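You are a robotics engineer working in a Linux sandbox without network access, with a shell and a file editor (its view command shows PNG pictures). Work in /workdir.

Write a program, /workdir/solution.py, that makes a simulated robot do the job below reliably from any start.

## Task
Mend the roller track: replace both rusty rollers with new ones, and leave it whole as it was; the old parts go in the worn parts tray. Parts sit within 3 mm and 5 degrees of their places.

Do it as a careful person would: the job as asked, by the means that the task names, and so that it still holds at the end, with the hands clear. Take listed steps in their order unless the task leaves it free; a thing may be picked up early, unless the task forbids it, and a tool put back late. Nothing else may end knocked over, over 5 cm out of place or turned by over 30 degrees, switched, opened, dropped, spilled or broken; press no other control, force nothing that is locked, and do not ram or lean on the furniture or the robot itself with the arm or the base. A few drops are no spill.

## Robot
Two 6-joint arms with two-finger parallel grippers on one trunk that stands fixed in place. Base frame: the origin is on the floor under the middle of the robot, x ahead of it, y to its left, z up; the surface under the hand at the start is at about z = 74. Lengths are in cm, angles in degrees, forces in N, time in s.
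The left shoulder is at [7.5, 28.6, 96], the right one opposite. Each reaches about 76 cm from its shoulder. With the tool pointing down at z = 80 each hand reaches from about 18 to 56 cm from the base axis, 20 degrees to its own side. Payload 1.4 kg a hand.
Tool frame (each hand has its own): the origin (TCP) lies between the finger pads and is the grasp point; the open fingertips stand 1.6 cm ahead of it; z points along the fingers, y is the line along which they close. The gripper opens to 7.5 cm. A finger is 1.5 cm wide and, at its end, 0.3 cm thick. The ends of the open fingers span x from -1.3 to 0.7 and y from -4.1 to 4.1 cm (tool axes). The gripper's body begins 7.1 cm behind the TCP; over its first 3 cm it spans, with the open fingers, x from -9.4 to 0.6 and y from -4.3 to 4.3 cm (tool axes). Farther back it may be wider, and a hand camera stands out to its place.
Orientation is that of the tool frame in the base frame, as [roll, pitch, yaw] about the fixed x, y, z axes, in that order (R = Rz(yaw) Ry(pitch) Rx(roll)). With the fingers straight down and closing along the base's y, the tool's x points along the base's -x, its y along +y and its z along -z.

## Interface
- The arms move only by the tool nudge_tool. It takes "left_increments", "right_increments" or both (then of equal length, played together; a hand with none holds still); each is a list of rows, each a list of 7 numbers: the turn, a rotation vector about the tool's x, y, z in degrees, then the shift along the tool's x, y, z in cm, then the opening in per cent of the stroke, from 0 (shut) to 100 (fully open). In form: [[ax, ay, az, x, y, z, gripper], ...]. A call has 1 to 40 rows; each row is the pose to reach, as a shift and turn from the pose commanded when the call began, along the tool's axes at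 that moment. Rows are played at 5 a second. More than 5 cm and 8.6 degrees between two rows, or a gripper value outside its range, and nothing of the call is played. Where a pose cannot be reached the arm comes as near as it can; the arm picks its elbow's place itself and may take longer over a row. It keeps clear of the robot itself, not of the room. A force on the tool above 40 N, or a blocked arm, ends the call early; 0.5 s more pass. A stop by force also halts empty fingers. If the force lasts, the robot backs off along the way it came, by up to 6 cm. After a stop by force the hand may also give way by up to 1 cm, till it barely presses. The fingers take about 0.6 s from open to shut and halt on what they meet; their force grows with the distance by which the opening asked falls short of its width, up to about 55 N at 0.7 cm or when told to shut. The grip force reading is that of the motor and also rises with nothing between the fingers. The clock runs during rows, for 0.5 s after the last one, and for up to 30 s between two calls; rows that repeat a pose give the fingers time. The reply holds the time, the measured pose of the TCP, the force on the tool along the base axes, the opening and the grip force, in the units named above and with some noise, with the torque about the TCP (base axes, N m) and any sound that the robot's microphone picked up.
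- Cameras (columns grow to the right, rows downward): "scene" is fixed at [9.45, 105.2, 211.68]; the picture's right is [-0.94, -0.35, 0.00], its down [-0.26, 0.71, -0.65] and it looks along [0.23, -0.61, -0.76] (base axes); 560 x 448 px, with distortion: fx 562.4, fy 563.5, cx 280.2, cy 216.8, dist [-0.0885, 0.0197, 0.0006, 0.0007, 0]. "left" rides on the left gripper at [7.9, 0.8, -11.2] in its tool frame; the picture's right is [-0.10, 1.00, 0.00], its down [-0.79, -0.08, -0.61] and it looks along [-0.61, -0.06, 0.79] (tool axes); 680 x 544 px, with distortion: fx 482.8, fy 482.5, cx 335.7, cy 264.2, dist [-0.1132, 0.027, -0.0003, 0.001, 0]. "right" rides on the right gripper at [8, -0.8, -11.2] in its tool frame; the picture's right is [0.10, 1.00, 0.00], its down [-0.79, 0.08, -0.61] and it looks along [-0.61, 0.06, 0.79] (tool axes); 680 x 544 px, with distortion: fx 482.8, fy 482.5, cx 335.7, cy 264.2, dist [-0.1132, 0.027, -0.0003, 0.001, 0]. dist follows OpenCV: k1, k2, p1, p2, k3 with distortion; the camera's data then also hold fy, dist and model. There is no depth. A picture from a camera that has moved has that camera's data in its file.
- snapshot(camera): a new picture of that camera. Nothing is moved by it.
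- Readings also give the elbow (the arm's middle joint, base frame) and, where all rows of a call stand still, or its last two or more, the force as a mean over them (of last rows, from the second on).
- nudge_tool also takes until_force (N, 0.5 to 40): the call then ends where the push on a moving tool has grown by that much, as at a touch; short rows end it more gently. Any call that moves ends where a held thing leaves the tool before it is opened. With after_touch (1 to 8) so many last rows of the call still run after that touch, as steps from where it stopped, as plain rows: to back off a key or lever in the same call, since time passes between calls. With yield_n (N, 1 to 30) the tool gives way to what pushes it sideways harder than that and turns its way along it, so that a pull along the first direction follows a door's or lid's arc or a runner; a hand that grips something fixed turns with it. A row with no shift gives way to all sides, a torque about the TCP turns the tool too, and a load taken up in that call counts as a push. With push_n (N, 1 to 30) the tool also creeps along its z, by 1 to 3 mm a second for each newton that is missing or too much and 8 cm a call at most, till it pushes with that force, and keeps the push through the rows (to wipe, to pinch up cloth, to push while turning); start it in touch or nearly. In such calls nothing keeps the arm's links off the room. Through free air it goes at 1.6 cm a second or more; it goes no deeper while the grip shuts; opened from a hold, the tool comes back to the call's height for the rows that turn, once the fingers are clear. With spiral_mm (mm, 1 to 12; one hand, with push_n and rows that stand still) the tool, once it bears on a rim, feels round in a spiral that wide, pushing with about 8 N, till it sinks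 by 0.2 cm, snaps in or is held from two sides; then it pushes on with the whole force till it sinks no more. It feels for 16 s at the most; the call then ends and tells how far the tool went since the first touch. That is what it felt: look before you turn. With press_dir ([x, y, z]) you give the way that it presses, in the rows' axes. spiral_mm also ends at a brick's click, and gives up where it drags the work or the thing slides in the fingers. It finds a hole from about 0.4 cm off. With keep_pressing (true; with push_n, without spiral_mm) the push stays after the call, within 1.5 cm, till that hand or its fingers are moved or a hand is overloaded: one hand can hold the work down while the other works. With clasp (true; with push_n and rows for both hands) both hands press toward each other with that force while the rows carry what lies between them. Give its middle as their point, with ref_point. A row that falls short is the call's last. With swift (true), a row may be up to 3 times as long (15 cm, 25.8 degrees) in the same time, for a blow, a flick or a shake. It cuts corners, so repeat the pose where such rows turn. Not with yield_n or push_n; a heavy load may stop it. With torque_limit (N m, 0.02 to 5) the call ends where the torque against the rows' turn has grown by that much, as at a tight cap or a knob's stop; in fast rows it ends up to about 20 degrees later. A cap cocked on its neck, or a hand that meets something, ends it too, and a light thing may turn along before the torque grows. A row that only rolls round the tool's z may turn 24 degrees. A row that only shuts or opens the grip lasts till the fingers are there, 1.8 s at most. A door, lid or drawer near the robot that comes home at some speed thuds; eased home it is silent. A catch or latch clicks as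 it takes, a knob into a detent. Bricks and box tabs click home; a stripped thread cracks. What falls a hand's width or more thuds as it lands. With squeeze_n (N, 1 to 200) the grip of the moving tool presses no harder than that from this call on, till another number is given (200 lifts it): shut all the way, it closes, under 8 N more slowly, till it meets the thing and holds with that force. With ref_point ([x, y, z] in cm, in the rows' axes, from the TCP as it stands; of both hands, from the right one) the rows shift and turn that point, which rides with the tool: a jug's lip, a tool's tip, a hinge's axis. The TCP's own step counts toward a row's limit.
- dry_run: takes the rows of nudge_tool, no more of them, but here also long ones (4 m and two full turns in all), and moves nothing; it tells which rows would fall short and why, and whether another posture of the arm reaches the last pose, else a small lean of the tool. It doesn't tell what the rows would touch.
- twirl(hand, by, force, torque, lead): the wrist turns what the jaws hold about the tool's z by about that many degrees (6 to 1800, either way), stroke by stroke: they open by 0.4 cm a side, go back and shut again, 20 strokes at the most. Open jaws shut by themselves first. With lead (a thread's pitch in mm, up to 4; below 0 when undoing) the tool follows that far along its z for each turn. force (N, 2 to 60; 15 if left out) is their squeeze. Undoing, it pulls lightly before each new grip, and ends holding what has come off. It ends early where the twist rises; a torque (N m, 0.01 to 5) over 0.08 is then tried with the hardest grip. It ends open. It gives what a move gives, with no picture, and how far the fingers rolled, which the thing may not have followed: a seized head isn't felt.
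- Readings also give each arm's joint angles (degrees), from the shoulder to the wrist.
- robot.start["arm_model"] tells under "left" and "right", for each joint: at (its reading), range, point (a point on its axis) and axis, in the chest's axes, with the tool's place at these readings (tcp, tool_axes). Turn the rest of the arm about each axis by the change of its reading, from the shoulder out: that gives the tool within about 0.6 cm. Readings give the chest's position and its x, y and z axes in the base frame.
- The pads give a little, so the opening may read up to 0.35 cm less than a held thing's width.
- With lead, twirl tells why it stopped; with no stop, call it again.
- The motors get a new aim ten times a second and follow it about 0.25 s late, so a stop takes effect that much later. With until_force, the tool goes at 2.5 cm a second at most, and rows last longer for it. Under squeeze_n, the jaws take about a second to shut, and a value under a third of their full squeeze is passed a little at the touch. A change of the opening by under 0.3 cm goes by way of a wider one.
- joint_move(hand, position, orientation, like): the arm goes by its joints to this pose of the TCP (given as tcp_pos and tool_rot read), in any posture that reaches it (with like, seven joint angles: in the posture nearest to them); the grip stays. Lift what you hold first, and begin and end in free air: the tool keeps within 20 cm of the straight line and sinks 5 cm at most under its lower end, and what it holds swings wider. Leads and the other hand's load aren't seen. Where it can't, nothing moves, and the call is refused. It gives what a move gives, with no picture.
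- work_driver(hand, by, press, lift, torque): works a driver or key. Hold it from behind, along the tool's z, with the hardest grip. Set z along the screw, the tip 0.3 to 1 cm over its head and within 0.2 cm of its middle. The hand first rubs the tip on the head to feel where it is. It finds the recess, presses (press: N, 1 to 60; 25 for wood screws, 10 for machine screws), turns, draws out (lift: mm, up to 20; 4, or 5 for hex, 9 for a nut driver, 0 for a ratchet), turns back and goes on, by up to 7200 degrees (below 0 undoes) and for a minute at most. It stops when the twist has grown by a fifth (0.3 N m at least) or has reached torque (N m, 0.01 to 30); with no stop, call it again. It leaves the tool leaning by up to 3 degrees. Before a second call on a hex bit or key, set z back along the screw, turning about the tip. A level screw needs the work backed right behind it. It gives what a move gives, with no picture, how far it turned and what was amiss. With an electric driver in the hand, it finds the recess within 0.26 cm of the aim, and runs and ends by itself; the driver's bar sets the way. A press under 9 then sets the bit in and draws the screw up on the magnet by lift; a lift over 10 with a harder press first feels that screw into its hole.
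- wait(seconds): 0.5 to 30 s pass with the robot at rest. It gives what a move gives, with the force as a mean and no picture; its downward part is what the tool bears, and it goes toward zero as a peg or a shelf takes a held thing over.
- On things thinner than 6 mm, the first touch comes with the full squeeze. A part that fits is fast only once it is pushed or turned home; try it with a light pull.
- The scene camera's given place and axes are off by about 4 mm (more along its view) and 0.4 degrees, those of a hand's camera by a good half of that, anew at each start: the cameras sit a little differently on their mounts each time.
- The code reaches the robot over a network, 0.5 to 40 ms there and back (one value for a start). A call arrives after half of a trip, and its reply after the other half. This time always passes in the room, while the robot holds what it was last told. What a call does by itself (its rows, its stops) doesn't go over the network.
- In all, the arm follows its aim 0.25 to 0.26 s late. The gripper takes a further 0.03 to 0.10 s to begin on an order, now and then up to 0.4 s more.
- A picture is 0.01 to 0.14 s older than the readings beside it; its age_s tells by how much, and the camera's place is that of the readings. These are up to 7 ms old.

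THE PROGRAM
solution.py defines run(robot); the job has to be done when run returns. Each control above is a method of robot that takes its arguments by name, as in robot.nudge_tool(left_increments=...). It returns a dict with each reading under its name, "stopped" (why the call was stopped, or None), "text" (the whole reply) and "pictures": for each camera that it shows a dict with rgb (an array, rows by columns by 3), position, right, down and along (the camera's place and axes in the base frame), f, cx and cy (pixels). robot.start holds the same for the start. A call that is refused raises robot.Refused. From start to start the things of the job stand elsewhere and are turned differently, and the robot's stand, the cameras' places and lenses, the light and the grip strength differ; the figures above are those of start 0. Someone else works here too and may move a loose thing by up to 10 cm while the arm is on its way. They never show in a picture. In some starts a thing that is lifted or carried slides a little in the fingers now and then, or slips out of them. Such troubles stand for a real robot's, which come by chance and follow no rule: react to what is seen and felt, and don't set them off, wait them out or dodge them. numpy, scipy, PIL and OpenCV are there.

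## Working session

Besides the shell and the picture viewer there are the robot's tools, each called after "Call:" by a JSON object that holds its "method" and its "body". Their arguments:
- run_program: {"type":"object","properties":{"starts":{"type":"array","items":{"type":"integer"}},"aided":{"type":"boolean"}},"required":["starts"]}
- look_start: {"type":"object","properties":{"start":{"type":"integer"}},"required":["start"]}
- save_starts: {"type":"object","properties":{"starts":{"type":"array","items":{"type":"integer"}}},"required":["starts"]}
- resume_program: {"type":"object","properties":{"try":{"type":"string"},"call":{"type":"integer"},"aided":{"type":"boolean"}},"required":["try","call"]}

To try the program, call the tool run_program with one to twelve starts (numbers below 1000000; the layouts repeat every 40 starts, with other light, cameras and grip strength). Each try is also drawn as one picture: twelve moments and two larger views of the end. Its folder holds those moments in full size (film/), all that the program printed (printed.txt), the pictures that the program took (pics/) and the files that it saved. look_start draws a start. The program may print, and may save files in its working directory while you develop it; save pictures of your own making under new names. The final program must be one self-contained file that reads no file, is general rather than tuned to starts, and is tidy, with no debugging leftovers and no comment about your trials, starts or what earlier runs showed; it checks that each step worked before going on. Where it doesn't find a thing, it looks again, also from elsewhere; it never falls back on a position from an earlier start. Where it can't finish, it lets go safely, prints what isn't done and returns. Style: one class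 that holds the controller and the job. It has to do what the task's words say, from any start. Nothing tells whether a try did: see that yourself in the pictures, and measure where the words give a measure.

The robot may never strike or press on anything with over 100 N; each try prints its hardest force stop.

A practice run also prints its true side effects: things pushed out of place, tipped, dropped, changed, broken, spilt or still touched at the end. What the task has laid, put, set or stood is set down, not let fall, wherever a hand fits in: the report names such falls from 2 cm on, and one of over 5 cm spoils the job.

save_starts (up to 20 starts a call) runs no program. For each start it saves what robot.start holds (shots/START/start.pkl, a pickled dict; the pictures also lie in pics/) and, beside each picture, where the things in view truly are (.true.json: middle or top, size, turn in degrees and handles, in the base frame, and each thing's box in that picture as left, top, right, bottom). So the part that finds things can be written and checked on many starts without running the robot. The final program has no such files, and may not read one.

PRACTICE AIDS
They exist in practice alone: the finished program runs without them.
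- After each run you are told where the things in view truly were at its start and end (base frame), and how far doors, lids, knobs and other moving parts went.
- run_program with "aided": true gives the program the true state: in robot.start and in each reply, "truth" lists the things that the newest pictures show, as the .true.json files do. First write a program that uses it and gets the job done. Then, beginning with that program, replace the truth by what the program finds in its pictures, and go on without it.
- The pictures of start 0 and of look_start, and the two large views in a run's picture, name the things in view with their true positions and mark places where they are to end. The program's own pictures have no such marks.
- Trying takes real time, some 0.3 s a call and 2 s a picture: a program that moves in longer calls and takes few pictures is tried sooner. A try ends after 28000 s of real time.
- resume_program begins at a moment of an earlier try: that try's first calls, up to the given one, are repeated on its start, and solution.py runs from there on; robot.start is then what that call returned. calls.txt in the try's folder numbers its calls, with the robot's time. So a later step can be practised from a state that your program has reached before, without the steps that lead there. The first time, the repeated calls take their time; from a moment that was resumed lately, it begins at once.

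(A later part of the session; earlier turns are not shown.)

```bash
cd /workdir/dev; cat p1_geom.py; cat p0_dev.py
```

```text
from types import SimpleNamespace

import cv2
import numpy as np
from scipy.spatial.transform import Rotation

X, Y, Z = np.eye(3)
HALF_TURN = np.diag([-1.0, -1, 1, 1])

# Materials and their rough colours.
BENCH, TEAL, RUST, WOOD, RED, BLUE, BLACK, STEEL, GREY = range(9)
PAINT = np.array([[85, 105, 135], [80, 195, 190], [135, 78, 52], [185, 150, 105], [195, 65, 60],
                  [20, 45, 105], [38, 38, 42], [170, 178, 190], [150, 160, 170]], float)

# How well each material (row) goes with the label that a pixel gets by its colour (column).
LIKENESS = np.array([[1, 0.5, 0.3, 0.6, 0.5, 0.5], [0.04, 1, 0, 0, 0, 0], [0.1, 0, 1, 0.3, 0.3, 0],
                     [0.04, 0, 0.1, 1, 0, 0], [0.04, 0, 0.2, 0, 1, 0], [0.04, 0, 0, 0, 0, 1],
                     [1, 0.6, 0.3, 0.3, 0.3, 0.15], [1, 0.15, 0.1, 0.3, 0.1, 0.1], [1, 0.15, 0.1, 0.15, 0.1, 0.1]])

# Sizes in cm. The track's frame: x along it to the robot's right, y away from the robot, z up.
BENCH_Z = 74.0
SPACING = 6.6
BAR_IN, BAR_OUT, BAR_TOP = 7.82, 9.9, 4.62
RAIL_Y, RAIL_Z = 8.83, 5.8
RAIL_HALF = np.array([16.97, 0.93, 1.18])
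PIN_X, PIN_HEIGHT = 9.9, 1.38
RADIUS, BODY, AXLE, AXLE_Z = 2.0, 7.2, 9.1, 3.8
NEAR, FAR = -1, 1
TRAY_HALF, TRAY_RIM, TRAY_FLOOR = np.array([12.0, 8.5]), 4.0, 0.4

# The arms: degrees that each joint gives per N cm, and the tool's height for crossing the bench.
SOFTNESS = np.array([0.0072, 0.0072, 0.0072, 0.058, 0.058, 0.058])
CROSSING_Z = BENCH_Z + 11.5
MOST_TROUBLES = 10

# The robot's own body, which the hands keep clear of: its deck's front and top, and its shoulders' radius and top.
DECK_X, DECK_Z, SHOULDER_RADIUS, SHOULDER_Z = 15.8, 85.6, 8.0, 100.0

# Ways to hold a part, the best first: the TCP's place along and above the part's middle, and the fingers' lean.
RAIL_GRIPS = [(3.7, 0.9, lean) for lean in (20, 14, 26, 8, 0)]
ROLLER_GRIPS = [(0, 0.3, lean) for lean in (30, 25, 35, 20, 12)] + [(2, 0.3, 35)]

# The cells of maps of the bench.
CELL = 0.5
GRID = np.dstack(np.broadcast_arrays(*np.ogrid[10:85:CELL, -75:70:CELL], BENCH_Z))
IN_REACH = np.hypot(GRID[..., 0] - 6, np.abs(GRID[..., 1]) - 30) < 64

# A finger's outline as the hand camera sees it: tool x, distance out from the pad, tool z.
FINGER = np.array([[-4.25, 0, -3.45], [-0.55, 0, 1.7], [0.8, 0, 1.4], [0.8, 0.18, 1.2], [0.8, 0.61, -1.35],
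                   [0.8, 2.18, -5.1], [0.8, 2.35, -5.6], [0.8, 2.35, -6.4], [-3.0, 2.3, -6.6], [-5.5, 0, -6.6]])


# ---------------------------------------------------------------- poses and kinematics

def unit(v):
    return v / (np.linalg.norm(v, axis=-1, keepdims=True) + 1e-12)


def pose(p=(0, 0, 0), R=None):
    T = np.eye(4)
    T[:3, 3] = p
    if R is not None:
        T[:3, :3] = R
    return T


def turn(axis, degrees):
    return cv2.Rodrigues(np.asarray(axis, float) * np.radians(degrees))[0]


def rotation(axes):
    """The rotation whose columns are nearest to these three axes."""
    return Rotation.from_matrix(np.transpose(axes)).as_matrix()


def angles(R):
    """The rotation vector of R in degrees."""
    return np.degrees(Rotation.from_matrix(R).as_rotvec())


def inverse(T):
    return pose(-T[:3, :3].T @ T[:3, 3], T[:3, :3].T)


def apply(T, points):
    return np.asarray(points, float) @ T[:3, :3].T + T[:3, 3]


def shifted(T, by):
    return pose(T[:3, 3] + by, T[:3, :3])


def nudged(T, d):
    """T moved by d: a shift (cm) and a turn (degrees) about its own origin, both in outer axes."""
    return pose(T[:3, 3] + d[:3], turn(d[3:], 1) @ T[:3, :3])


def gap(T, target):
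    """The d for which nudged(T, d) is target."""
    return np.r_[target[:3, 3] - T[:3, 3], angles(target[:3, :3] @ T[:3, :3].T)]


def heading(v):
    return np.degrees(np.arctan2(v[1], v[0]))


def flat(x, y, z, yaw):
    return pose((x, y, z), turn(Z, yaw))


def upright(T):
    """T rolled about its x axis till its y axis is level."""
    y = unit(np.cross(Z, T[:3, 0]))
    return pose(T[:3, 3], np.c_[T[:3, 0], y, np.cross(T[:3, 0], y)])


def facing(T, direction):
    """T, or T turned half round about its z axis, whichever has its x axis along the direction."""
    return T if T[:3, 0] @ direction >= 0 else T @ HALF_TURN


def apart(a, b):
    return np.linalg.norm(np.subtract(a[:2], b[:2]))


def mismatch(A, B, per_degree):
    """How far two poses are apart in cm, with each degree counted as that many."""
    return np.linalg.norm(gap(A, B) * np.repeat([1, per_degree], 3))


def between(poses, step, swing):
    """The poses of a path after its first, at most step cm and swing degrees apart."""
    out = []
    for a, b in zip(poses, poses[1:]):
        d = gap(a, b)
        n = int(np.ceil(max(np.linalg.norm(d[:3]) / step, np.linalg.norm(d[3:]) / swing, 1)))
        out += [nudged(a, d * k / n) for k in range(1, n + 1)]
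    return out


def forward(arm, q):
    """The tool's pose at joint angles q, and its Jacobian per degree."""
    T, points, axes = np.eye(4), [], []
    for point, axis, angle in zip(arm.points, arm.axes, q - arm.at):
        points.append(apply(T, point))
        axes.append(T[:3, :3] @ axis)
        R = turn(axis, angle)
        T = T @ pose(point - R @ point, R)
    T = T @ arm.home
    return T, np.vstack([np.radians(np.cross(axes, T[:3, 3] - points)).T, np.transpose(axes)])


def solve(arm, target, q, margin=1.0):
    """Joint angles near q for a tool pose, and by how much they miss it."""
    weight = np.array([1, 1, 1, 0.3, 0.3, 0.3])
    last = np.inf
    for _ in range(40):
        T, J = forward(arm, q)
        error = gap(T, target) * weight
        miss = np.linalg.norm(error)
        if miss < 0.003 or abs(last - miss) < 0.002 * miss:
            break
        J, last = J * weight[:, None], miss
        dq = np.linalg.solve(J.T @ J + 3e-4 * np.eye(6), J.T @ error)
        q = np.clip(q + dq / max(1, np.abs(dq).max() / 20), arm.low + margin, arm.high - margin)
    return q, miss


def calibrate(arm, q, tool):
    """Makes the model give this tool pose at q, by the zeros of its wrist's joints and a shift of the whole."""
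    for _ in range(3):
        T, J = forward(arm, q)
        arm.at = arm.at - np.r_[0, 0, 0, np.linalg.lstsq(J[3:, 3:], gap(T, tool)[3:], rcond=0.1)[0]]
    shift = tool[:3, 3] - forward(arm, q)[0][:3, 3]
    arm.points, arm.home = arm.points + shift, shifted(arm.home, shift)


# ---------------------------------------------------------------- solid models

def prism(outline, y0, y1, paint):
    """A convex outline in (x, z), counter-clockwise, drawn out along y."""
    a = np.array([[x, y0, z] for x, z in outline], float)
    b = a + Y * (y1 - y0)
    a1, b1 = np.roll(a, -1, 0), np.roll(b, -1, 0)
    normals = np.vstack([unit(np.cross(Y, a1 - a)), -Y, Y])
    planes = np.c_[normals, (normals * np.vstack([a, a[0], b[0]])).sum(1)]
    edges = np.concatenate([np.stack(ends, 1) for ends in ((a, a1), (b, b1), (a, b))])
    return dict(planes=planes, edges=edges, paint=paint)


def box(x0, x1, y0, y1, z0, z1, paint):
    return prism([(x0, z0), (x1, z0), (x1, z1), (x0, z1)], y0, y1, paint)


def rod(a, b, radius, paint, **extra):
    return dict(ends=np.array([a, b], float), radius=radius, paint=paint, **extra)


def placed(solids, T):
    out = []
    for solid in solids:
        if 'planes' in solid:
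            normals = solid['planes'][:, :3] @ T[:3, :3].T
            planes = np.c_[normals, solid['planes'][:, 3] + normals @ T[:3, 3]]
            out.append(dict(solid, planes=planes, edges=apply(T, solid['edges'])))
        else:
            out.append(dict(solid, ends=apply(T, solid['ends'])))
    return out


def rail_model():
    x, y, z = RAIL_HALF
    holes = [rod((at, 0, z - 0.01), (at, 0, z + 0.01), 0.365, BLACK, rims=[1]) for at in (-PIN_X, PIN_X)]
    return [box(-x, x, -y, y, -z, z, TEAL)] + holes


def roller_model(paint):
    caps = [rod(s * BODY * X, s * 7.35 * X, 1.95, BLACK) for s in (-1, 1)]
    return [rod(-BODY * X, BODY * X, RADIUS, paint), *caps, rod(-7.7 * X, 7.7 * X, 0.85, BLACK, mute=True),
            rod(-AXLE * X, AXLE * X, 0.4, STEEL, mute=True)]


def frame_model():
    """The two side bars, each a sill with blocks between its chamfered slots."""
    solids = []
    for y0, y1 in ((-BAR_OUT, -BAR_IN), (BAR_IN, BAR_OUT)):
        solids.append(box(-17, 17, y0, y1, 0, 3.4, GREY))
        for k in range(-3, 3):
            a, b = k * SPACING, (k + 1) * SPACING
            left = [(a + 0.65, BAR_TOP), (a + 0.44, 4.4), (a + 0.44, 3.4)] if k > -3 else [(-17, BAR_TOP), (-17, 3.4)]
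            right = [(b - 0.44, 3.4), (b - 0.44, 4.4), (b - 0.65, BAR_TOP)] if k < 2 else [(17, 3.4), (17, BAR_TOP)]
            solids.append(prism(left + right, y0, y1, GREY))
    return solids


def track_model(slots, sides):
    solids = frame_model()
    for side in sides:
        solids += placed(rail_model(), rail_pose(side))
    for slot, paint in enumerate(slots):
        if paint is not None:
            solids += placed(roller_model(paint), slot_pose(slot))
    return solids


def rail_pose(side=NEAR, height=0.0):
    return pose((0, side * RAIL_Y, RAIL_Z + height))


def slot_pose(slot, tip_y=AXLE, tip_z=AXLE_Z, tilt=0.0, aside=0.0):
    """A roller in the track's frame, given by its far tip and by how far its near end is raised."""
    R = turn(X, -tilt) @ turn(Z, -90)
    return pose(np.array([(slot - 2) * SPACING + aside, tip_y, tip_z]) + AXLE * R[:, 0], R)


def grip_pose(along, height, pitch):
    """The tool in the frame of a long part: camera over its +x end, fingers leaning toward -x."""
    return pose((along, 0, height), turn(X, 180) @ turn(Y, -pitch))


def make_part(paint, T, home=None):
    """A rail or a roller at T; home is its pose in the track's frame if it sits there."""
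    rail = paint == TEAL
    return SimpleNamespace(paint=paint, T=T, home=np.eye(4) if home is None else home, seated=home is not None,
                           model=rail_model() if rail else roller_model(paint), width=1.86 if rail else 3.95,
                           reach=RAIL_HALF[0] if rail else AXLE, weight=2.0 if rail else 2.5,
                           grip=None, slot=None, aside=False, setbacks=0)


def cast(solids, eye, rays):
    """The first solid on each ray: its distance, its paint and the upward part of its normal."""
    rows = np.arange(len(rays))
    distance, paint, up = np.full(len(rays), 1e4), np.full(len(rays), BENCH), np.ones(len(rays))
    for solid in solids:
        if 'planes' in solid:
            normals, offsets = solid['planes'][:, :3], solid['planes'][:, 3]
        else:
            a, b = solid['ends']
            axis = unit(b - a)
            normals, offsets = np.array([-axis, axis]), np.array([-axis @ a, axis @ b])
        slope = rays @ normals.T + 1e-12
        t = (offsets - normals @ eye) / slope
        entries = np.where(slope < 0, t, -1e4)
        face = entries.argmax(1)
        enter, leave, rise = entries[rows, face], np.where(slope > 0, t, 1e4).min(1), normals[face, 2]
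        if 'ends' in solid:
            o = eye - a - axis * ((eye - a) @ axis)
            r = rays - np.outer(rays @ axis, axis)
            rr, ro = (r * r).sum(1) + 1e-12, r @ o
            square = ro ** 2 - rr * (o @ o - solid['radius'] ** 2)
            root = np.sqrt(np.maximum(square, 0))
            t0, t1 = (-ro - root) / rr, np.where(square > 0, (-ro + root) / rr, -1e4)
            rise = np.where(t0 > enter, (o[2] + t0 * r[:, 2]) / solid['radius'], rise)
            enter, leave = np.maximum(enter, t0), np.minimum(leave, t1)
        hit = (enter < leave) & (enter > 0) & (enter < distance)
        distance[hit], paint[hit], up[hit] = enter[hit], solid['paint'], rise[hit]
    return distance, paint, up


def along_lines(lines, step):
    """Evenly spaced points on line segments, as rows of point and direction."""
    rows = [np.zeros((0, 6))]
    for a, b in lines:
        length = np.linalg.norm(b - a)
        if length > 0.6:
            n = int(np.ceil(length / step)) + (length < 3)
            rows.append(np.c_[a + np.outer((np.arange(n) + 0.5) / n, b - a), np.tile(unit(b - a), (n, 1))])
    return np.vstack(rows)


def outline(solids, eye, step):
    """Points on the solids' edges and silhouettes, as rows of point and direction."""
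    rows = []
    for solid in solids:
        if solid.get('mute'):
            continue
        if 'planes' in solid:
            rows.append(along_lines(solid['edges'], step))
            continue
        ends, radius = solid['ends'], solid['radius']
        axis = unit(ends[1] - ends[0])
        o = eye - ends[0] - axis * ((eye - ends[0]) @ axis)
        e1, e2 = unit(o), unit(np.cross(axis, o))
        c = min(radius / np.linalg.norm(o), 1)
        rows.append(along_lines([ends + radius * (c * e1 + s * np.sqrt(1 - c * c) * e2) for s in (-1, 1)], step))
        w = np.linspace(0, 2 * np.pi, max(12, int(12 * radius / step)), endpoint=False)[:, None]
        for end in ends[solid.get('rims', [0, 1])]:
            rows.append(np.c_[end + radius * (np.cos(w) * e1 + np.sin(w) * e2), np.cos(w) * e2 - np.sin(w) * e1])
    return np.vstack(rows)


import pickle, sys, copy  # DEV
np.set_printoptions(precision=2, suppress=True, linewidth=250)  # DEV
shown = []  # DEV
def log(*a):  # DEV
    with open('dev.txt', 'a') as f: print(*a, file=f)  # DEV
def draw(v):  # DEV
    im = (255 * (v.rgb / 255) ** .8).astype(np.uint8)[:, :, ::-1].copy()  # DEV
    cv2.drawContours(im, cv2.findContours(1 - v.free, cv2.RETR_LIST, cv2.CHAIN_APPROX_SIMPLE)[0], -1, (255, 0, 255), 1)  # DEV
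    for px, good in getattr(v, 'marks', []):  # DEV
        for p, g in zip(px, good): cv2.circle(im, tuple(int(t) for t in p * 16), 18, (0, 255, 0) if g else (0, 0, 255), -1, cv2.LINE_AA, 4)  # DEV
    return im  # DEV
class Recorder:  # DEV
    def __init__(s, robot): s.robot, s.start, s.Refused, s.calls = robot, robot.start, robot.Refused, []  # DEV
    def __getattr__(s, name):  # DEV
        def call(**kw):  # DEV
            r = s.inject(kw) if name == 'nudge_tool' and s.fault else None  # DEV
            r = r or getattr(s.robot, name)(**kw); s.calls.append((name, kw, r)); return r  # DEV
        return call  # DEV
    fault, seen = None, ()  # DEV
    def arm_fault(s, m):  # DEV
        kinds = open('/workdir/dev/fault.txt').read().split(); rng = np.random.default_rng(); s.m = m  # DEV
        if kinds:  # DEV
            k = rng.choice(kinds); s.fault = ({'T': TEAL, 'R': RUST, 'S': STEEL}[k[0]], int(k[1]), rng.uniform(3.5, 7), k[2:]); log('FAULT', k, s.fault)  # DEV
    def inject(s, kw):  # DEV
        (key, rows), = kw.items(); arm = s.m.left if key[0] == 'l' else s.m.right; paint, nth, h, late = s.fault  # DEV
        if not arm.load or arm.load.paint != paint: return None  # DEV
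        if not any(g is arm.load.model and z == arm.load.T[2, 3] for g, z, _ in s.seen): s.seen += ((arm.load.model, arm.load.T[2, 3], arm.command[2, 3]),)  # DEV
        if len(s.seen) < nth: return None  # DEV
        for k, row in enumerate(rows):  # DEV
            T = arm.command @ pose(row[3:6], turn(row[:3], 1))  # DEV
            over = within(T[:3, 3], s.m.tray if paint == RUST else s.m.track, (13, 11))  # DEV
            if (T[2, 3] > s.seen[-1][2] + h) if not late else (over and T[2, 3] < arm.command[2, 3] - 1 and T[2, 3] < 78.5 + h):  # DEV
                s.fault = None; log('DROP', inverse(s.m.track)[:3] @ T[:, 3])  # DEV
                r = dict(s.robot.nudge_tool(**{key: rows[:k + 1] + [row[:6] + [100 * (arm.load.width + 0.5) / 7.5]] * 4 + [row] * 3}))  # DEV
                r.update({'stopped': 'injected', arm.name + '_tcp_pos': T[:3, 3], arm.name + '_tool_rot': Rotation.from_matrix(T[:3, :3]).as_euler('xyz', degrees=True)})  # DEV
                return r  # DEV
    def save(s):  # DEV
        pickle.dump((s.start, s.calls), open('log.pkl', 'wb'))  # DEV
        flush(); pickle.dump(shown, open('views.pkl', 'wb'))  # DEV
def flush():  # DEV
    if shown and not isinstance(shown[-1], dict):  # DEV
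        v = shown[-1]; cv2.imwrite('v%03d.jpg' % len(shown), draw(v))  # DEV
        shown[-1] = dict(v.ctx, T=v.T, free=np.packbits(v.free), clear=np.packbits(v.clear))  # DEV
```

```bash
cd /workdir/dev; cat p2_vis.py
```

```text
# ---------------------------------------------------------------- pictures

def make_view(picture):
    """A picture with its camera, a material label for each pixel and a mask of usable pixels."""
    rgb = picture['rgb'].astype(np.float32)
    log = np.log(cv2.GaussianBlur(rgb, (0, 0), 1.0) + 8)
    red, blue = log[..., 0] - log[..., 1], log[..., 2] - log[..., 1]
    warm = (blue < -0.12) & (blue > -0.52) & (red > 0.07)
    label = np.zeros(red.shape, np.uint8)
    label[(red < -0.42) & (np.abs(blue) < 0.21)] = TEAL
    label[warm] = WOOD
    label[warm & (red > 0.12 - 0.55 * blue)] = RUST
    label[(red > 0.5 - 1.2 * blue) & (red > 0.5)] = RED
    label[(blue > 0.42) & (red < -0.2)] = BLUE
    light = log.mean(2)
    bench = (label == BENCH) & (blue - red > 0.26) & (blue > 0.08)
    bright = light > (np.median(light[bench]) if bench.any() else 0) + 0.25
    steel = (label == BENCH) & bright & (blue > -0.12) & (red > -0.2)
    free = np.zeros_like(label)
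    free[4:-4, 4:-4] = 1
    K = np.array([[picture['f'], 0, picture['cx']], [0, picture.get('fy', picture['f']), picture['cy']], [0, 0, 1]])
    return SimpleNamespace(rgb=rgb, label=label, bench=bench & ~steel, steel=steel, free=free,
                           clear=free, K=K, dist=np.array(picture.get('dist', np.zeros(5)), float),
                           T=pose(picture['position'], rotation([picture[key] for key in ('right', 'down', 'along')])))


def project(view, points):
    local = apply(inverse(view.T), points)
    x, y = (np.clip(local[..., k] / np.maximum(local[..., 2], 1e-3), -1.3, 1.3) for k in (0, 1))
    k1, k2, p1, p2, k3 = view.dist
    r2 = x * x + y * y
    gain = 1 + r2 * (k1 + r2 * (k2 + r2 * k3))
    bent = np.stack([x * gain + 2 * p1 * x * y + p2 * (r2 + 2 * x * x),
                     y * gain + p1 * (r2 + 2 * y * y) + 2 * p2 * x * y], -1)
    return bent * np.diag(view.K)[:2] + view.K[:2, 2]


def rays_of(view, pixels):
    xy = cv2.undistortPoints(np.asarray(pixels, float).reshape(-1, 1, 2), view.K, view.dist)[:, 0]
    return unit(np.c_[xy, np.ones(len(xy))]) @ view.T[:3, :3].T


def sample(image, pixels):
    ij = np.clip(np.rint(pixels), 0, [image.shape[1] - 1, image.shape[0] - 1]).astype(int)
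    return image[ij[..., 1], ij[..., 0]]


def gripper_outline(side, opening):
    """Polygons in the tool's frame that cover the gripper in its camera's picture."""
    half = opening / 2
    fingers = [(FINGER + Y * half) * [1, s, 1] for s in (-1, 1)]
    rack = [[0.8, -half - 2.2, -6.37], [0.8, 3.45 - half, -6.37], [0.8, 3.5 - half, -9], [-1, -half - 2.4, -9]]
    body = [[0.8, -3.85, -7.4], [0.8, 3.3, -7.4], [0.8, 3.7, -9], [0.8, -3.9, -9]]
    return [np.array(polygon) * [1, -side, 1] for polygon in fingers + [rack, body]]


def in_picture(view, rows):
    """Edge points that fall on usable pixels, with the pixel and the direction across the edge."""
    pixels = project(view, rows[:, :3])
    along = project(view, rows[:, :3] + 0.01 * rows[:, 3:]) - pixels
    keep = (sample(view.free, pixels) > 0) & (np.linalg.norm(along, axis=1) > 0.012)
    return rows[keep, :3], pixels[keep], unit(along[keep])[:, ::-1] * [1, -1]


def expected_edges(view, solids, others, step):
    """The solids' visible edge points, with the paints on their two sides and the change of colour."""
    eye, scene = view.T[:3, 3], solids + others
    points, pixels, across = in_picture(view, outline(solids, eye, step))
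    if len(points) == 0:
        return points, across, None, None
    depth = np.linalg.norm(points - eye, axis=1)
    sides = [cast(scene, eye, rays_of(view, pixels + s * across)) for s in (-1.5, 1.5)]
    colours = [PAINT[paint] * np.where(np.isin(paint, (STEEL, RED, RUST)), 1, 0.5 + 0.5 * np.clip(up, 0, 1))[:, None]
               for _, paint, up in sides]
    change = colours[1] - colours[0]
    keep = ((cast(scene, eye, unit(points - eye))[0] > depth - 0.12) & (np.linalg.norm(change, axis=1) > 22)
            & (np.minimum(sides[0][0], sides[1][0]) > 0.88 * depth))
    return points[keep], across[keep], change[keep], np.c_[sides[0][1], sides[1][1]][keep]


def seen_edges(view, pixels, across, change, paints, reach):
    """For each expected edge point, the offsets (px) and scores of the likeliest edges across it."""
    steps = np.arange(-reach - 4, reach + 5)
    line = pixels[:, None] + steps[None, :, None] * across[:, None]
    profile = sum(cv2.remap(view.rgb, (line + k * (across[:, ::-1] * [1, -1])[:, None]).astype(np.float32), None,
                            cv2.INTER_LINEAR, borderMode=cv2.BORDER_REPLICATE) for k in (-1.5, 0, 1.5)) / 3
    slope = cv2.filter2D(profile, -1, np.array([[-1, -2, 0, 2, 1]], np.float32) / 8)
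    size, light = np.linalg.norm(slope, axis=2), profile.mean(2) + 5
    label, free = sample(view.label, line), sample(view.free, line)

    def at(values, k=0):
        return values[:, 4 + k:len(steps) - 4 + k]

    agreement = (at(slope) * unit(change)[:, None]).sum(2) / (at(size) + 1e-6)
    shiny = np.zeros(len(pixels)) if paints is None else (paints == STEEL).any(1) & np.isin(paints, (STEEL, BENCH)).all(1)
    score = np.clip((at(size) - 1.5) / 6, 0, 1) * np.clip(2 * agreement + 0.2, 0.6 * shiny[:, None], 1)
    score *= (at(size) >= at(size, -1)) & (at(size) > at(size, 1)) & (at(free, -2) & at(free, 2) > 0)
    if paints is not None:
        score *= LIKENESS[paints[:, :1], at(label, -3)] * LIKENESS[paints[:, 1:], at(label, 3)]
        score *= np.where((at(label, -3) == at(label, 3)) & (at(label, 3) != BENCH) & (paints == BENCH).any(1)[:, None], 0.2, 1)
    bend = np.minimum(at(size, -1) - 2 * at(size) + at(size, 1), -1e-6)
    bloom = 0.47 * (at(light, 3) - at(light, -3)) / (at(light, 3) + at(light, -3))
    offset = steps[4:-4] + 0.5 * (at(size, -1) - at(size, 1)) / bend + bloom
    best = np.argsort(-score, axis=1)[:, :6]
    return np.take_along_axis(offset, best, 1), np.take_along_axis(score, best, 1)


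def align(view, edges_at, T, spread, reach):
    """Moves a body's pose T till its edges, given by edges_at(pose, step), lie on the picture's.

    spread says how far off T may be: along (cm) and about (degrees) its own axes.
    """
    def moved(d):
        return T @ nudged(np.eye(4), d)

    prior, d = np.diag(1 / np.square(spread)), np.zeros(6)
    for r in [reach] + [r for r in (22, 12, 6, 4) if r < reach]:
        points, across, change, paints = edges_at(moved(d), 1.0 if r > 12 else 0.55)
        if len(points) < 8:
            return SimpleNamespace(T=T, d=0 * d, support=0.0, count=0, sigma=np.array(spread, float))
        pixels, local = project(view, points), apply(inverse(moved(d)), points)
        offset, score = seen_edges(view, pixels, across, change, paints, r + 2)
        J = np.stack([((project(view, apply(moved(d + 1e-3 * e), local)) - pixels) * across).sum(1) / 1e-3
                      for e in np.eye(6)], 1)
        coarse = np.maximum(1, 14 / np.linalg.norm(points - view.T[:3, 3], axis=1))[:, None]
        offset, J, move = offset / coarse, J / coarse, np.zeros(6)
        for width in np.geomspace(r / 1.6, max(r / 6, 0.6), 8):
            belief = score * np.exp(-0.5 * ((offset - (J @ move)[:, None]) / width) ** 2)
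            belief /= belief.sum(1, keepdims=True) + 0.12
            found = belief.sum(1)
            target = (belief * offset).sum(1) / (found + 1e-9)
            weight = found / (2 * max(width, 0.8)) ** 2
            normal = J.T @ (J * weight[:, None]) + prior
            move = np.linalg.solve(normal, J.T @ (weight * target) - prior @ d)
        d = d + move
    good = (found > 0.5) & (np.abs(target - J @ move) < 1.3)
    view.marks = getattr(view, 'marks', []) + [(pixels, good)]  # DEV
    return SimpleNamespace(T=moved(d), d=d, support=good.mean(), count=int(good.sum()),
                           sigma=np.sqrt(np.diag(np.linalg.inv(normal))))


def fit(view, model, T, spread, reach=30, others=()):
    """The pose near T at which a solid model matches the picture; others may hide parts of it."""
    return align(view, lambda at, step: expected_edges(view, placed(model, at), list(others), step), T, spread, reach)


def merit(found):
    return found.support * found.count


def best_fit(view, model, T, spread, others, enough, tries=12):
    """The best of several fits, begun farther and farther from T till one has enough support."""
    best = None
    for d in np.random.default_rng(0).normal(size=(tries, 6)) * spread * np.sqrt(np.arange(tries) / 8)[:, None]:
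        marks = getattr(view, 'marks', [])  # DEV
        found = fit(view, model, T @ nudged(np.eye(4), d), spread, 32, others)
        found.marks, view.marks = getattr(view, 'marks', [])[len(marks):], marks  # DEV
        if best is None or merit(found) > merit(best):
            best = found
        if best.support > enough:
            break
    view.marks = view.marks + best.marks  # DEV
    return best


def fit_gripper(view, tool, side, opening):
    """The tool's pose from the fingers' dark outline in their own camera's picture."""
    left, right, rack, body = gripper_outline(side, opening)
    lines = [(f[k], f[k + 1])[::s] for f, s in ((left, -1), (right, 1)) for k in (0, 3, 4)]
    lines += [(rack[1] + side * 2 * Y, rack[1] + side * 0.4 * Y), (body[1] + side * 3.5 * Y, body[1] + side * 1.8 * Y)]

    def edges_at(at, step):
        rows = along_lines([apply(at, line) for line in lines], step / 3)
        points, _, across = in_picture(view, rows)
        return points, across, np.full((len(points), 3), -side * 1.0), None

    return align(view, edges_at, tool, [0.25, 0.25, 0.25, 0.2, 0.2, 0.2], 30)


def hide_gripper(view, tool, side, opening):
    mask = np.zeros_like(view.free)
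    for polygon in gripper_outline(side, opening):
        ring = along_lines(zip(polygon, np.roll(polygon, -1, 0)), 0.2)[:, :3]
        for points in (polygon, ring):
            cv2.fillPoly(mask, [np.rint(project(view, apply(tool, points))).astype(np.int32)], 1)
    view.free[cv2.dilate(mask, cv2.getStructuringElement(cv2.MORPH_ELLIPSE, (7, 7))) > 0] = 0


def hide_solids(view, solids):
    points = outline(solids, view.T[:3, 3], 1.0)[:, :3]
    hull = cv2.convexHull(np.rint(project(view, points)).astype(np.int32))
    view.clear = cv2.fillConvexPoly(view.free.copy(), hull, 0)


def material(view, paint):
    return view.steel if paint == STEEL else view.label == paint


def from_above(view, mask, height):
    """A mask of the picture laid out on GRID, as if all that it shows lay at this height."""
    pixels = project(view, GRID + Z * height).astype(np.float32)
    return cv2.remap((mask * view.clear).astype(np.float32), pixels, None, cv2.INTER_LINEAR)


def within(points, T, half):
    return (np.abs(apply(inverse(T), points)[..., :2]) <= half).all(-1)


def stamp(yaw, half, centres=((0, 0),)):
    """Like rectangles around these centres, all turned by yaw, as a kernel for maps on GRID."""
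    n = int(np.linalg.norm(np.abs(centres).max(0) + half) / CELL) + 1
    cells = np.dstack(np.mgrid[-n:n + 1, -n:n + 1] * CELL) @ turn(Z, yaw)[:2, :2]
    cover = [np.clip((half - np.abs(cells - centre)) / CELL + 0.5, 0, 1).prod(2) for centre in centres]
    return np.max(cover, 0).astype(np.float32)


def share(image, kernel):
    """For each cell, the image's mean under the kernel."""
    return cv2.filter2D(image, -1, kernel / kernel.sum(), borderType=cv2.BORDER_CONSTANT)


def matches(view, layers, least, yaws=range(-180, 0, 4)):
    """Poses on the bench, best first, at which a pattern stands out in the picture.

    Each of its layers has a material, a height, and the half size and the centres of its rectangles.
    """
    scores = np.zeros((len(yaws), *GRID.shape[:2]))
    for paint, height, half, centres in layers:
        hit, seen = from_above(view, material(view, paint), height), from_above(view, view.clear, height)
        for score, yaw in zip(scores, yaws):
            kernels = [stamp(yaw, np.add(half, more), centres) for more in (0, 0.8, 2.0)]
            core, inner, outer = (cv2.filter2D(image, -1, kernel, borderType=cv2.BORDER_CONSTANT)
                                  for image, kernel in zip((1.6 * hit - 0.6 * seen, hit, hit), kernels))
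            score += core / kernels[0].sum() - (outer - inner) / (kernels[2].sum() - kernels[1].sum())
    best, way, out = IN_REACH * scores.max(0) / len(layers), scores.argmax(0), []
    while best.max() > least and len(out) < 10:
        cell = np.unravel_index(best.argmax(), best.shape)
        out.append(pose(GRID[cell], turn(Z, yaws[way[cell]])))
        view.scores = getattr(view, 'scores', []) + [best.max()]  # DEV
        best[within(GRID, out[-1], (5, 3))] = 0
    return out


def tray_pose(view, near):
    """The tray's pose that covers the most red and the least bare bench, or None; near settles what isn't seen."""
    evidence = from_above(view, view.label == RED, TRAY_RIM) - from_above(view, view.bench, TRAY_RIM)
    best, area = None, 40
    for yaw in range(0, 180, 3):
        score = cv2.filter2D(evidence, -1, stamp(yaw, TRAY_HALF), borderType=cv2.BORDER_CONSTANT) * CELL ** 2 * IN_REACH
        if near is not None:
            score -= 0.7 * np.linalg.norm(GRID - near[:3, 3], axis=2) + 10 * abs(turn(Z, yaw)[:, 1] @ near[:3, 0])
        if score.max() > area:
            best, area = pose(GRID[np.unravel_index(score.argmax(), score.shape)], turn(Z, yaw)), score.max()
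    log('  tray', len(shown), best is not None and (best[:2, 3], heading(best[:3, 0])), area)  # DEV
    return best


def slot_paints(view, track):
    """What the picture shows in each of the track's slots: RUST, STEEL or None."""
    paints = []
    for slot in range(5):
        pixels = project(view, apply(track @ slot_pose(slot), np.mgrid[-6:6:13j, -1:1:5j, 1:1:1j].reshape(3, -1).T))
        seen = sample(view.clear, pixels) > 0
        part = {paint: sample(material(view, paint), pixels)[seen].sum() / max(seen.sum(), 8) for paint in (RUST, STEEL)}
        paints.append(max(part, key=part.get) if max(part.values()) > 0.3 else None)
    return paints
```

```bash
cd /workdir/dev; sed -n 1,430p p3_job.py
```

```text
# ---------------------------------------------------------------- the robot and its job

class Trouble(Exception):
    """A step did not work; the job goes on from what is then known."""


class NotFound(Trouble):
    """A thing was looked for all over the bench in vain."""


class TrackMender:
    """Lifts the near rail off, tilts the rollers out from under the far one and in again, and refits the rail."""

    def __init__(self, robot):
        self.robot = robot
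        self.reading = dict(robot.start)
        self.arms = self.left, self.right = self.make_arm('left', 1), self.make_arm('right', -1)
        self.bench = np.zeros(GRID.shape[:2], np.float32)
        self.track = self.slots = self.worn = None
        self.loose_rail = None
        self.tray = self.lane = None
        self.spares_near = np.array([36.0, 28.0])
        self.stray = None
        self.discarded = self.troubles = 0
        self.heard = ''

    # ---- arms

    def make_arm(self, name, side):
        """An arm's state and its two models: the one that the readings follow, and the real one that pictures correct."""
        model = self.reading['arm_model'][name]
        chest = pose(self.reading['chest position'], rotation(self.reading['chest axes']))
        joints = np.flatnonzero(np.linalg.norm(model['axis'], axis=1) > 0.5)
        low, high = np.array(model['range'])[joints].T
        links = dict(low=low, high=high, at=np.array(model['at'])[joints],
                     points=apply(chest, np.array(model['point'])[joints]),
                     axes=unit(np.array(model['axis'])[joints]) @ chest[:3, :3].T,
                     home=chest @ pose(model['tcp'], rotation(model['tool_axes'])))
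        arm = SimpleNamespace(name=name, side=side, joints=joints, real=SimpleNamespace(**links), **links,
                              way=np.zeros(6), bias=np.zeros(6), lift=0.0, lifted=0.0, opening=7.5,
                              levelled=False, parked=False, load=None, view=None, blocked=[])
        arm.aim, arm.q, arm.command, read = arm.at, arm.at, arm.home, self.read_pose(arm)
        view = make_view(self.reading['pictures'][name])
        fingers = fit_gripper(view, read, side, self.width(arm))
        tool = fingers.T if fingers.support > 0.3 else read
        arm.lens, arm.real.lens = inverse(read) @ view.T, inverse(tool) @ view.T
        arm.real.home = arm.home @ inverse(read) @ tool
        return arm

    def read_pose(self, arm):
        R = Rotation.from_euler('xyz', self.reading[arm.name + '_tool_rot'], degrees=True).as_matrix()
        return pose(self.reading[arm.name + '_tcp_pos'], R)

    def width(self, arm):
        return self.reading[arm.name + '_grip_width']

    def tool_at(self, arm, q):
        return forward(arm.real, q)[0]

    def tool(self, arm):
        return self.tool_at(arm, arm.q)

    def aimed(self, arm):
        return self.tool_at(arm, arm.aim)

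    def posture(self, arm, T):
        """Joint angles for a tool pose, and the degrees left to the nearest limit (below 0: out of reach)."""
        q = arm.at.copy()
        q[0] -= arm.side * (heading(apply(T, -15 * Z) - arm.points[0]) - heading(arm.points[5] - arm.points[0]))
        roll = q[5] - arm.side * angles(self.tool_at(arm, q)[:3, :3].T @ T[:3, :3])[2]
        q[5] = np.clip((roll + 180) % 360 - 180, arm.low[5], arm.high[5])
        q, miss = solve(arm.real, T, q)
        room = (np.minimum(q - arm.low, arm.high - q) - [1, 1, 18, 1, 1, 1]).min()
        return q, room if miss < 0.05 else min(room, 0) - 10 * miss

    def lead(self, arm, q, lift):
        """The pose to command so that the joints come to q against their friction and lift with that force."""
        T, J = forward(arm, q)
        friction = np.array([0.25, 0.2 + 0.014 * apart(T[:3, 3], arm.points[0]), 0.3, 0.3, 0.3, 0.25])
        lever = T[:3, :3] @ inverse(arm.load.grip)[:3, 3] if arm.load else np.zeros(3)
        torque = lift * (np.degrees(J[2]) + np.cross(lever, Z) @ J[3:])
        return forward(arm, q + arm.bias + arm.way * friction + SOFTNESS * torque)[0]

    def play(self, arm, aims, hold):
        """Takes the joints through these angles and holds the last for some rows."""
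        commands = []
        for q, lift in zip(aims, np.linspace(arm.lifted, arm.lift, len(aims) + 1)[1:]):
            arm.way, arm.aim = np.clip(arm.way + (q - arm.aim) / 0.1, -1, 1), q
            commands.append(self.lead(arm, q, lift))
        commands = between([arm.command] + commands, 4.8, 8.2) + commands[-1:] * hold
        arm.lifted, arm.parked = arm.lift, False
        while commands:
            self.send(arm, commands[:40])
            commands = commands[40:]

    def send(self, arm, commands):
        """Plays one call's worth of commanded poses, and checks that they were followed and the load is still held."""
        steps = [inverse(arm.command) @ T for T in commands]
        rows = [np.r_[angles(T[:3, :3]), T[:3, 3], 100 * arm.opening / 7.5].tolist() for T in steps]
        try:
            reply = self.robot.nudge_tool(**{arm.name + '_increments': rows})
        except self.robot.Refused as refusal:
            arm.aim = arm.q
            raise Trouble(f'a move was refused: {refusal}') from None
        self.reading.update(reply)
        self.heard += str(reply.get('heard') or '')
        if reply.get('heard'): log('HEARD', reply['heard'], reply['t'])  # DEV
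        arm.command = commands[-1]
        arm.q = solve(arm, self.read_pose(arm), np.array(reply[arm.name + '_joint angles'])[arm.joints], -9)[0]
        if reply['stopped'] or 'out of reach' in reply['text']:
            log('STOPPED', reply['t'], self.tool(arm)[:3, 3], self.track is not None and inverse(self.track)[:3] @ self.tool(arm)[:, 3], arm.load and arm.load.paint, (reply['stopped'] or reply['text'].split('can: ')[-1])[:90])  # DEV
            arm.blocked += [] if reply['stopped'] else [self.aimed(arm)]
            arm.aim = arm.q
            arm.command = self.read_pose(arm) if reply['stopped'] else self.lead(arm, arm.aim, arm.lift)
            if reply['stopped'] or mismatch(arm.command, commands[-1], 0) > 1.5:
                raise Trouble(f'the {arm.name} arm stopped: {reply["stopped"] or "out of reach"}')
        if arm.load and self.width(arm) < arm.load.width - 0.8:
            raise Trouble(f'the {arm.name} hand has lost its part')

    def learn_lag(self, arm):
        arm.bias = np.clip(arm.bias + 0.25 * np.clip(arm.aim - arm.q, -1, 1), -2, 2)

    def move(self, arm, *poses, step=2.5, hold=2, touch=False):
        """Moves the tool through these poses. Unless it may end in touch, what it falls short by is learnt."""
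        aims, q = [], arm.aim
        for T in between([self.aimed(arm), *poses], step, min(7.0, 4 * step)):
            q, miss = solve(arm.real, T, q)
            if miss > 1.5:
                raise Trouble(f'the {arm.name} hand cannot reach there')
            aims.append(q)
        self.play(arm, aims, hold)
        log('  move', arm.name[0], 't', self.reading['t'], 'at', self.tool(arm)[:3, 3], 'off', gap(poses[-1], self.tool(arm)), 'F', self.reading[arm.name + '_ft_force'], 'w', self.width(arm))  # DEV
        if not touch:
            self.learn_lag(arm)

    def cross(self, arm, T):
        """Goes up, across and down to a tool pose by the joints, keeping what the hand holds above the bench's things."""
        ends = apply(inverse(arm.load.grip), np.outer([-1, 1], X) * arm.load.reach) if arm.load else np.zeros((1, 3))
        pace = np.array([4, 4, 4, 8, 8, 8]) * (0.85 if arm.load else 1.1)

        def raised(q):
            P = self.tool_at(arm, q)
            return solve(arm.real, shifted(P, Z * max(0, CROSSING_Z - apply(P, ends)[:, 2].min())), q)[0]

        def leg(a, b):
            return list(np.linspace(a, b, 2 + int(np.abs((b - a) / pace).max()))[1:])

        goal, room = self.posture(arm, T)
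        if room < -30:
            raise Trouble(f'the {arm.name} hand cannot reach there')
        start, end = raised(arm.aim), raised(goal)
        self.play(arm, leg(arm.aim, start) + [raised(q) for q in leg(start, end)] + leg(end, goal), 2)
        log('  move', arm.name[0], 't', self.reading['t'], 'at', self.tool(arm)[:3, 3], 'off', gap(T, self.tool(arm)), 'F', self.reading[arm.name + '_ft_force'], 'w', self.width(arm))  # DEV
        self.learn_lag(arm)

    def park(self, arm):
        if not arm.parked:
            self.cross(arm, flat(26, 42 * arm.side, BENCH_Z + 26, 180 + 25 * arm.side) @ grip_pose(0, 0, 0))
            arm.parked = True

    def travel(self, arm, T):
        self.park(self.left if arm is self.right else self.right)
        self.cross(arm, T)

    def carry(self, arm, frame, *poses, **how):
        """Moves the held part through poses that are given in that frame."""
        self.move(arm, *[frame @ P @ arm.load.grip for P in poses], **how)

    def carried(self, arm):
        """The held part's pose in the track's frame."""
        return inverse(self.track) @ self.tool(arm) @ inverse(arm.load.grip)

    def set_fingers(self, arm, opening):
        arm.opening = opening
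        self.play(arm, [arm.aim], 2)

    def release(self, arm, opening):
        """Lets go of a part that is borne from below, and draws the hand up."""
        arm.load, arm.lift = None, 0.0
        self.set_fingers(arm, opening)
        self.move(arm, shifted(self.aimed(arm), 6 * Z), step=1.5)

    # ---- looking

    def look(self, arm):
        view = make_view(self.robot.snapshot(camera=arm.name)['pictures'][arm.name])
        arm.q = solve(arm, view.T @ inverse(arm.lens), arm.q, -9)[0]
        view.T = self.tool(arm) @ arm.real.lens
        hide_gripper(view, self.tool(arm), arm.side, self.width(arm))
        if arm.load:
            hide_solids(view, self.held(arm))
        flush(); shown.append(view)  # DEV
        view.ctx = dict(call=len(getattr(self.robot, 'calls', [])) - 1, arm=arm.name, track=copy.deepcopy(self.track), slots=copy.copy(self.slots), rails=self.rails(), load=arm.load and (arm.load.paint, arm.load.grip.copy()), tool=self.tool(arm), by='<'.join(sys._getframe(k).f_code.co_name for k in (1, 2, 3)))  # DEV
        return view

    def look_over(self, arm, place):
        """A picture from well above a place on the bench; after trouble, from another side."""
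        yaw = heading(arm.points[0, :2] - place[:2]) + (0, 30, -30)[self.troubles % 3]
        target = flat(place[0], place[1], BENCH_Z + 3, yaw)
        options = [target @ grip_pose(0, 0, pitch) @ pose((7.0, 0, -back))
                   for back in (22, 18) for pitch in (0, -10, 10, -20, 20, 30, 40)]
        postures = [self.posture(arm, T) for T in options if T[2, 3] > BENCH_Z + 16]
        arm.opening = arm.opening if arm.load else 7.5
        self.travel(arm, self.tool_at(arm, max(postures, key=lambda posture: min(posture[1], 8))[0]))
        view = self.look(arm)
        if arm.levelled:
            self.note_bench(view)
        return view

    def search(self, what, spot, near, arm=None):
        """Looks at a place, then farther and farther from it, till spot(arm, view) has its thing well in view."""
        places = [(x, y) for x in (28, 46) for y in range(-55, 56, 22)]
        for place in [near] + sorted(places, key=lambda p: apart(p, near)):
            for _ in range(3):
                hand = arm or (self.left if place[1] > 10 else self.right)
                T = spot(hand, self.look_over(hand, np.array(place, float)))
                log('search', what, len(shown), place, None if T is None else T[:3, 3])  # DEV
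                if T is None:
                    break
                if apart(T[:3, 3], place) < 8:
                    return T
                place = T[:2, 3]
        raise NotFound(f'{what} was not found')

    def note_bench(self, view):
        self.bench[from_above(view, view.bench, 0) > 0.6] = 1

    def held(self, arm):
        return placed(arm.load.model, self.tool(arm) @ inverse(arm.load.grip)) if arm.load else []

    def rails(self):
        return (FAR,) if self.loose_rail else (NEAR, FAR)

    def scene(self):
        return placed(track_model(self.slots, self.rails()), self.track)

    def fit_track(self, arm, view, T, doubt, reach):
        """Fits the track near T; the fit turns about the tool, because that is how the readings err."""
        about = pose(self.tool(arm)[:3, 3])
        model = placed(track_model(self.slots or slot_paints(view, T), self.rails()), inverse(about) @ T)
        lean = 1.2 if arm.levelled else 3.0
        found = fit(view, model, about, [doubt, doubt, 0.5, lean, lean, 3 * doubt], reach, self.held(arm))
        log('  track', len(shown), found.d, 'sup %.2f %d' % (found.support, found.count))  # DEV
        found.T = found.T @ inverse(about) @ T
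        return found

    def track_matches(self, view):
        layers = [(TEAL, 6.5, (17, 1.2), [(0, side * RAIL_Y) for side in self.rails()])]
        if self.slots:
            layers.append((STEEL, 5.3, (1.3, 7), [slot_pose(k)[:2, 3] for k in range(5) if self.slots[k] == STEEL]))
        return matches(view, layers, 0.12)[:4]

    def anchor(self, arm, view, seen):
        """Takes the track's seen pose as the measure of how this hand's readings err."""
        view.T, arm.levelled = self.track @ inverse(seen) @ view.T, True
        calibrate(arm.real, arm.q, view.T @ inverse(arm.real.lens))

    def see_track(self, arm):
        """A picture from nearby that shows the track where it is known to be."""
        view = self.look(arm)
        starts = [(0 * X, 32), (0 * X, 60)] + [(shift, 40) for shift in (X, -X, Y, -Y, Z / 2, -Z / 2)]
        fits = []
        for shift, reach in starts:
            fits.append(self.fit_track(arm, view, self.track @ pose(1.5 * shift), 0.8, reach))
            if fits[-1].support > 0.6:
                break
        found = max(fits, key=merit)
        if found.support < 0.5 or found.count < 80:
            arm.levelled = False
            raise Trouble('the track is not where it was')
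        self.anchor(arm, view, found.T)
        return view

    def spot_track(self, arm, view):
        found = max((self.fit_track(arm, view, T, 1.2, 30) for T in self.track_matches(view)), key=merit, default=None)
        if found is None or found.support < 0.55 or found.count < 120:
            return None
        about = pose(self.tool(arm)[:3, 3])
        level = about @ pose(R=turn(np.cross(found.T[:3, 2], Z), np.degrees(1))) @ inverse(about) @ found.T
        level = flat(level[0, 3], level[1, 3], BENCH_Z, heading(level[:3, 0]))
        if self.slots is None or mismatch(level, self.track, 0.5) > 5:
            if found.count < 400:
                return level
            self.track = level
        self.anchor(arm, view, found.T)
        self.note_bench(view)
        arm.view = view
        return self.track

    def find_track(self, arm):
        """A picture of the whole track from above."""
        arm.view = None
        self.search('the track', self.spot_track, (42, -6) if self.track is None else self.track[:2, 3], arm)
        if arm.view is None:
            raise Trouble('the track cannot be made out')
        return arm.view

    def fit_part(self, view, part, doubt, tries):
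        """The fit of a loose part near the pose that it is thought to have."""
        rail = part.paint == TEAL
        spread = np.array([doubt, doubt, 0.6 * doubt, 3 if rail else 0.01, 3 * doubt, 3 * doubt])
        found = best_fit(view, part.model, part.T, spread, self.scene(), 0.93, tries)
        log('  part', len(shown), found.T[:3, 3], gap(part.T, found.T), 'sup %.2f %d' % (found.support, found.count), found.sigma)  # DEV
        found.T = found.T if rail else upright(found.T)
        return found

    def loose_parts(self, view, paint, fallen):
        """The poses of the parts of that kind in view that don't sit in the track; a fallen one may lie high or aslant."""
        seats = [slot_pose(slot) for slot, there in enumerate(self.slots) if there == paint] + [rail_pose(FAR)]
        taken = [(self.track @ seat)[:3, 3] for seat in seats]
        low, slant, half = (1.2, 10, (17, 1.1)) if paint == TEAL else (2.6, 19, (7, 1.0 if paint == STEEL else 1.8))
        fits, out = [], []
        for height, tilts in [(low, [0])] + [(7.0, [0]), (4.2, [slant, -slant])] * fallen:
            for T in matches(view, [(paint, height + 0.8, half, [(0, 0)])], 0.3):
                if all(apart(T[:3, 3], p) > 2 for p in taken):
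                    fits += [self.fit_part(view, make_part(paint, T @ pose(height * Z, turn(Y, tilt))), 1.3, 4)
                             for tilt in tilts]
        for found in sorted(fits, key=merit, reverse=True):
            if (found.support > 0.62 and found.count > 60 and found.sigma[:3].max() < 0.35
                    and -1 < found.T[2, 3] - BENCH_Z < 11 and all(apart(found.T[:3, 3], p) > 2.5 for p in taken)):
                out.append(found.T)
                taken.append(found.T[:3, 3])
        return out

    def see_load(self, arm, view):
        """Measures how the part lies in the fingers, in which it may have slid."""
        part = arm.load
        spread = np.array([0.6, 0.05, 0.3, 1.0 if part.paint == TEAL else 0.01, 3.5, 0.4])
        found = best_fit(view, part.model, self.tool(arm) @ inverse(part.grip), spread, self.scene(), 0.67, 40)
        log('  load', len(shown), inverse(found.T)[:3] @ self.tool(arm)[:, 3], np.degrees(np.arcsin((inverse(found.T) @ self.tool(arm))[2, 0])).round(1), 'sup %.2f %d' % (found.support, found.count), found.sigma)  # DEV
        if found.support > 0.5 and found.count > 25:
            part.grip = inverse(found.T) @ self.tool(arm)

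    def see_both(self, arm):
        self.see_load(arm, self.see_track(arm))
        return self.carried(arm)

    def sits(self, view, paint, seat):
        """Whether the picture shows such a part sitting at this pose in the track."""
        part = make_part(paint, self.track @ seat)
        found = self.fit_part(view, part, 0.4, 4)
        ends = np.outer([-1, 1], X) * (PIN_X if paint == TEAL else AXLE)
        off = apply(inverse(part.T) @ found.T, ends) - ends
        log('  sits', off.ravel())  # DEV
        return found.support > 0.55 and np.abs(off).max() < 0.6

    # ---- taking hold

    def headroom(self, T):
        """How far the hand's camera and body stay from the bench, the track and the robot's body at this tool pose."""
        points = apply(T, [[x, y, z] for x, z in ((10, -10), (11.3, -12), (0.8, -6.4), (-9.4, -7.1)) for y in (-3, 3)])
        x, y, z = points.T
        deck = np.max([x - DECK_X, z - DECK_Z, np.abs(y) - 48], 0)
        shoulder = np.maximum(np.hypot(x - 6, np.abs(y) - 30) - SHOULDER_RADIUS, z - SHOULDER_Z)
        return np.min([z - BENCH_Z - 7 * within(points, self.track, (18, 11)), deck + 0.5, shoulder + 0.5])

    def room(self, arm, tools):
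        """How much the hand has to spare at the tightest of these tool poses, in degrees of a joint."""
        if any(mismatch(T, blocked, 0.3) < 2 for T in tools for blocked in arm.blocked):
            return -5
        return min(min(self.posture(arm, T)[1], 6 * self.headroom(T)) for T in tools)

    def plan(self, arm, part, goals):
        """The best way for this hand to hold a part so as to reach it and its goals: (merit, part's pose, grip)."""
        rail, options = part.paint == TEAL, []
        for way in [np.eye(4)] + [HALF_TURN] * (rail or not part.seated):
            T = part.T @ way
            for k, grip in enumerate(RAIL_GRIPS if rail else ROLLER_GRIPS):
                stops = [T, shifted(T, 8 * Z)] + [G @ way if rail else G for G in goals]
                room = self.room(arm, [P @ grip_pose(*grip) for P in stops])
                options.append((min(room, 12) - 0.7 * k, T, grip_pose(*grip)))
                if room > 12:
                    break
        return max(options, key=lambda option: option[0])

    def slot_goals(self, slot):
        return [self.track @ P for P in (slot_pose(slot), slot_pose(slot, 6.5, 4, 13), slot_pose(slot, 7, 11, 13))]

    def locate(self, arm, part):
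        if part.seated:
            self.see_track(arm)
            return
        found = self.fit_part(self.look(arm), part, 1.0, 24)
        if found.support < 0.62 or found.count < 30:
            raise Trouble('the part is not where it was')
        part.T = found.T

    def pick(self, arm, part, T, grip):
        log('PICK', arm.name, part.paint, T[:3, 3], heading(T[:3, 0]), grip[:3, 3], np.degrees(np.arcsin(grip[2, 0])))  # DEV
        if T[:3, 0] @ part.T[:3, 0] < 0:
            part.home = part.home @ HALF_TURN
        part.T, arm.opening = T, part.width + 2.3
        self.travel(arm, shifted(part.T @ grip, 7.5 * Z))
        self.locate(arm, part)
        for _ in range(3):
            self.move(arm, shifted(part.T @ grip, 3.6 * Z))
            self.locate(arm, part)
            if apart((part.T @ grip)[:3, 3], self.tool(arm)[:3, 3]) < 0.7:
                break
        self.move(arm, part.T @ grip, step=1.0, touch=True)
        if self.tool(arm)[2, 3] - (part.T @ grip)[2, 3] > 1.2:
            raise Trouble('the fingers met something on their way down')
        self.set_fingers(arm, 0)
        if abs(self.width(arm) - part.width) > 0.35:
            raise Trouble('the fingers did not close on the part')
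        held = inverse(part.T) @ self.tool(arm)
        part.grip = grip_pose(held[0, 3], held[2, 3], -np.degrees(np.arcsin(held[2, 0])))
        arm.load, part.aside = part, False

    def lift(self, arm, height):
        arm.lift = arm.load.weight
        self.move(arm, shifted(self.aimed(arm), height * Z), step=0.8)

    # ---- the rail

    def overview(self):
        """The scene camera's picture, and the track's pose in it."""
        view = make_view(self.robot.snapshot(camera='scene')['pictures']['scene'])
        spread = np.array([2, 2, 0.4, 0.4, 0.4, 4])
        found = best_fit(view, track_model(self.slots, self.rails()), self.track, spread, (), 0.45, 5)
        log('  scene', gap(self.track, found.T), 'sup %.2f %d' % (found.support, found.count))  # DEV
        return view, found.T if found.support > 0.3 else None

    def map_bench(self):
        """Notes the clear bench that the scene camera shows, once its picture is lined up with the track."""
        view, seen = self.overview()
        if seen is not None:
            view.T = self.track @ inverse(seen) @ view.T
            self.note_bench(view)
```

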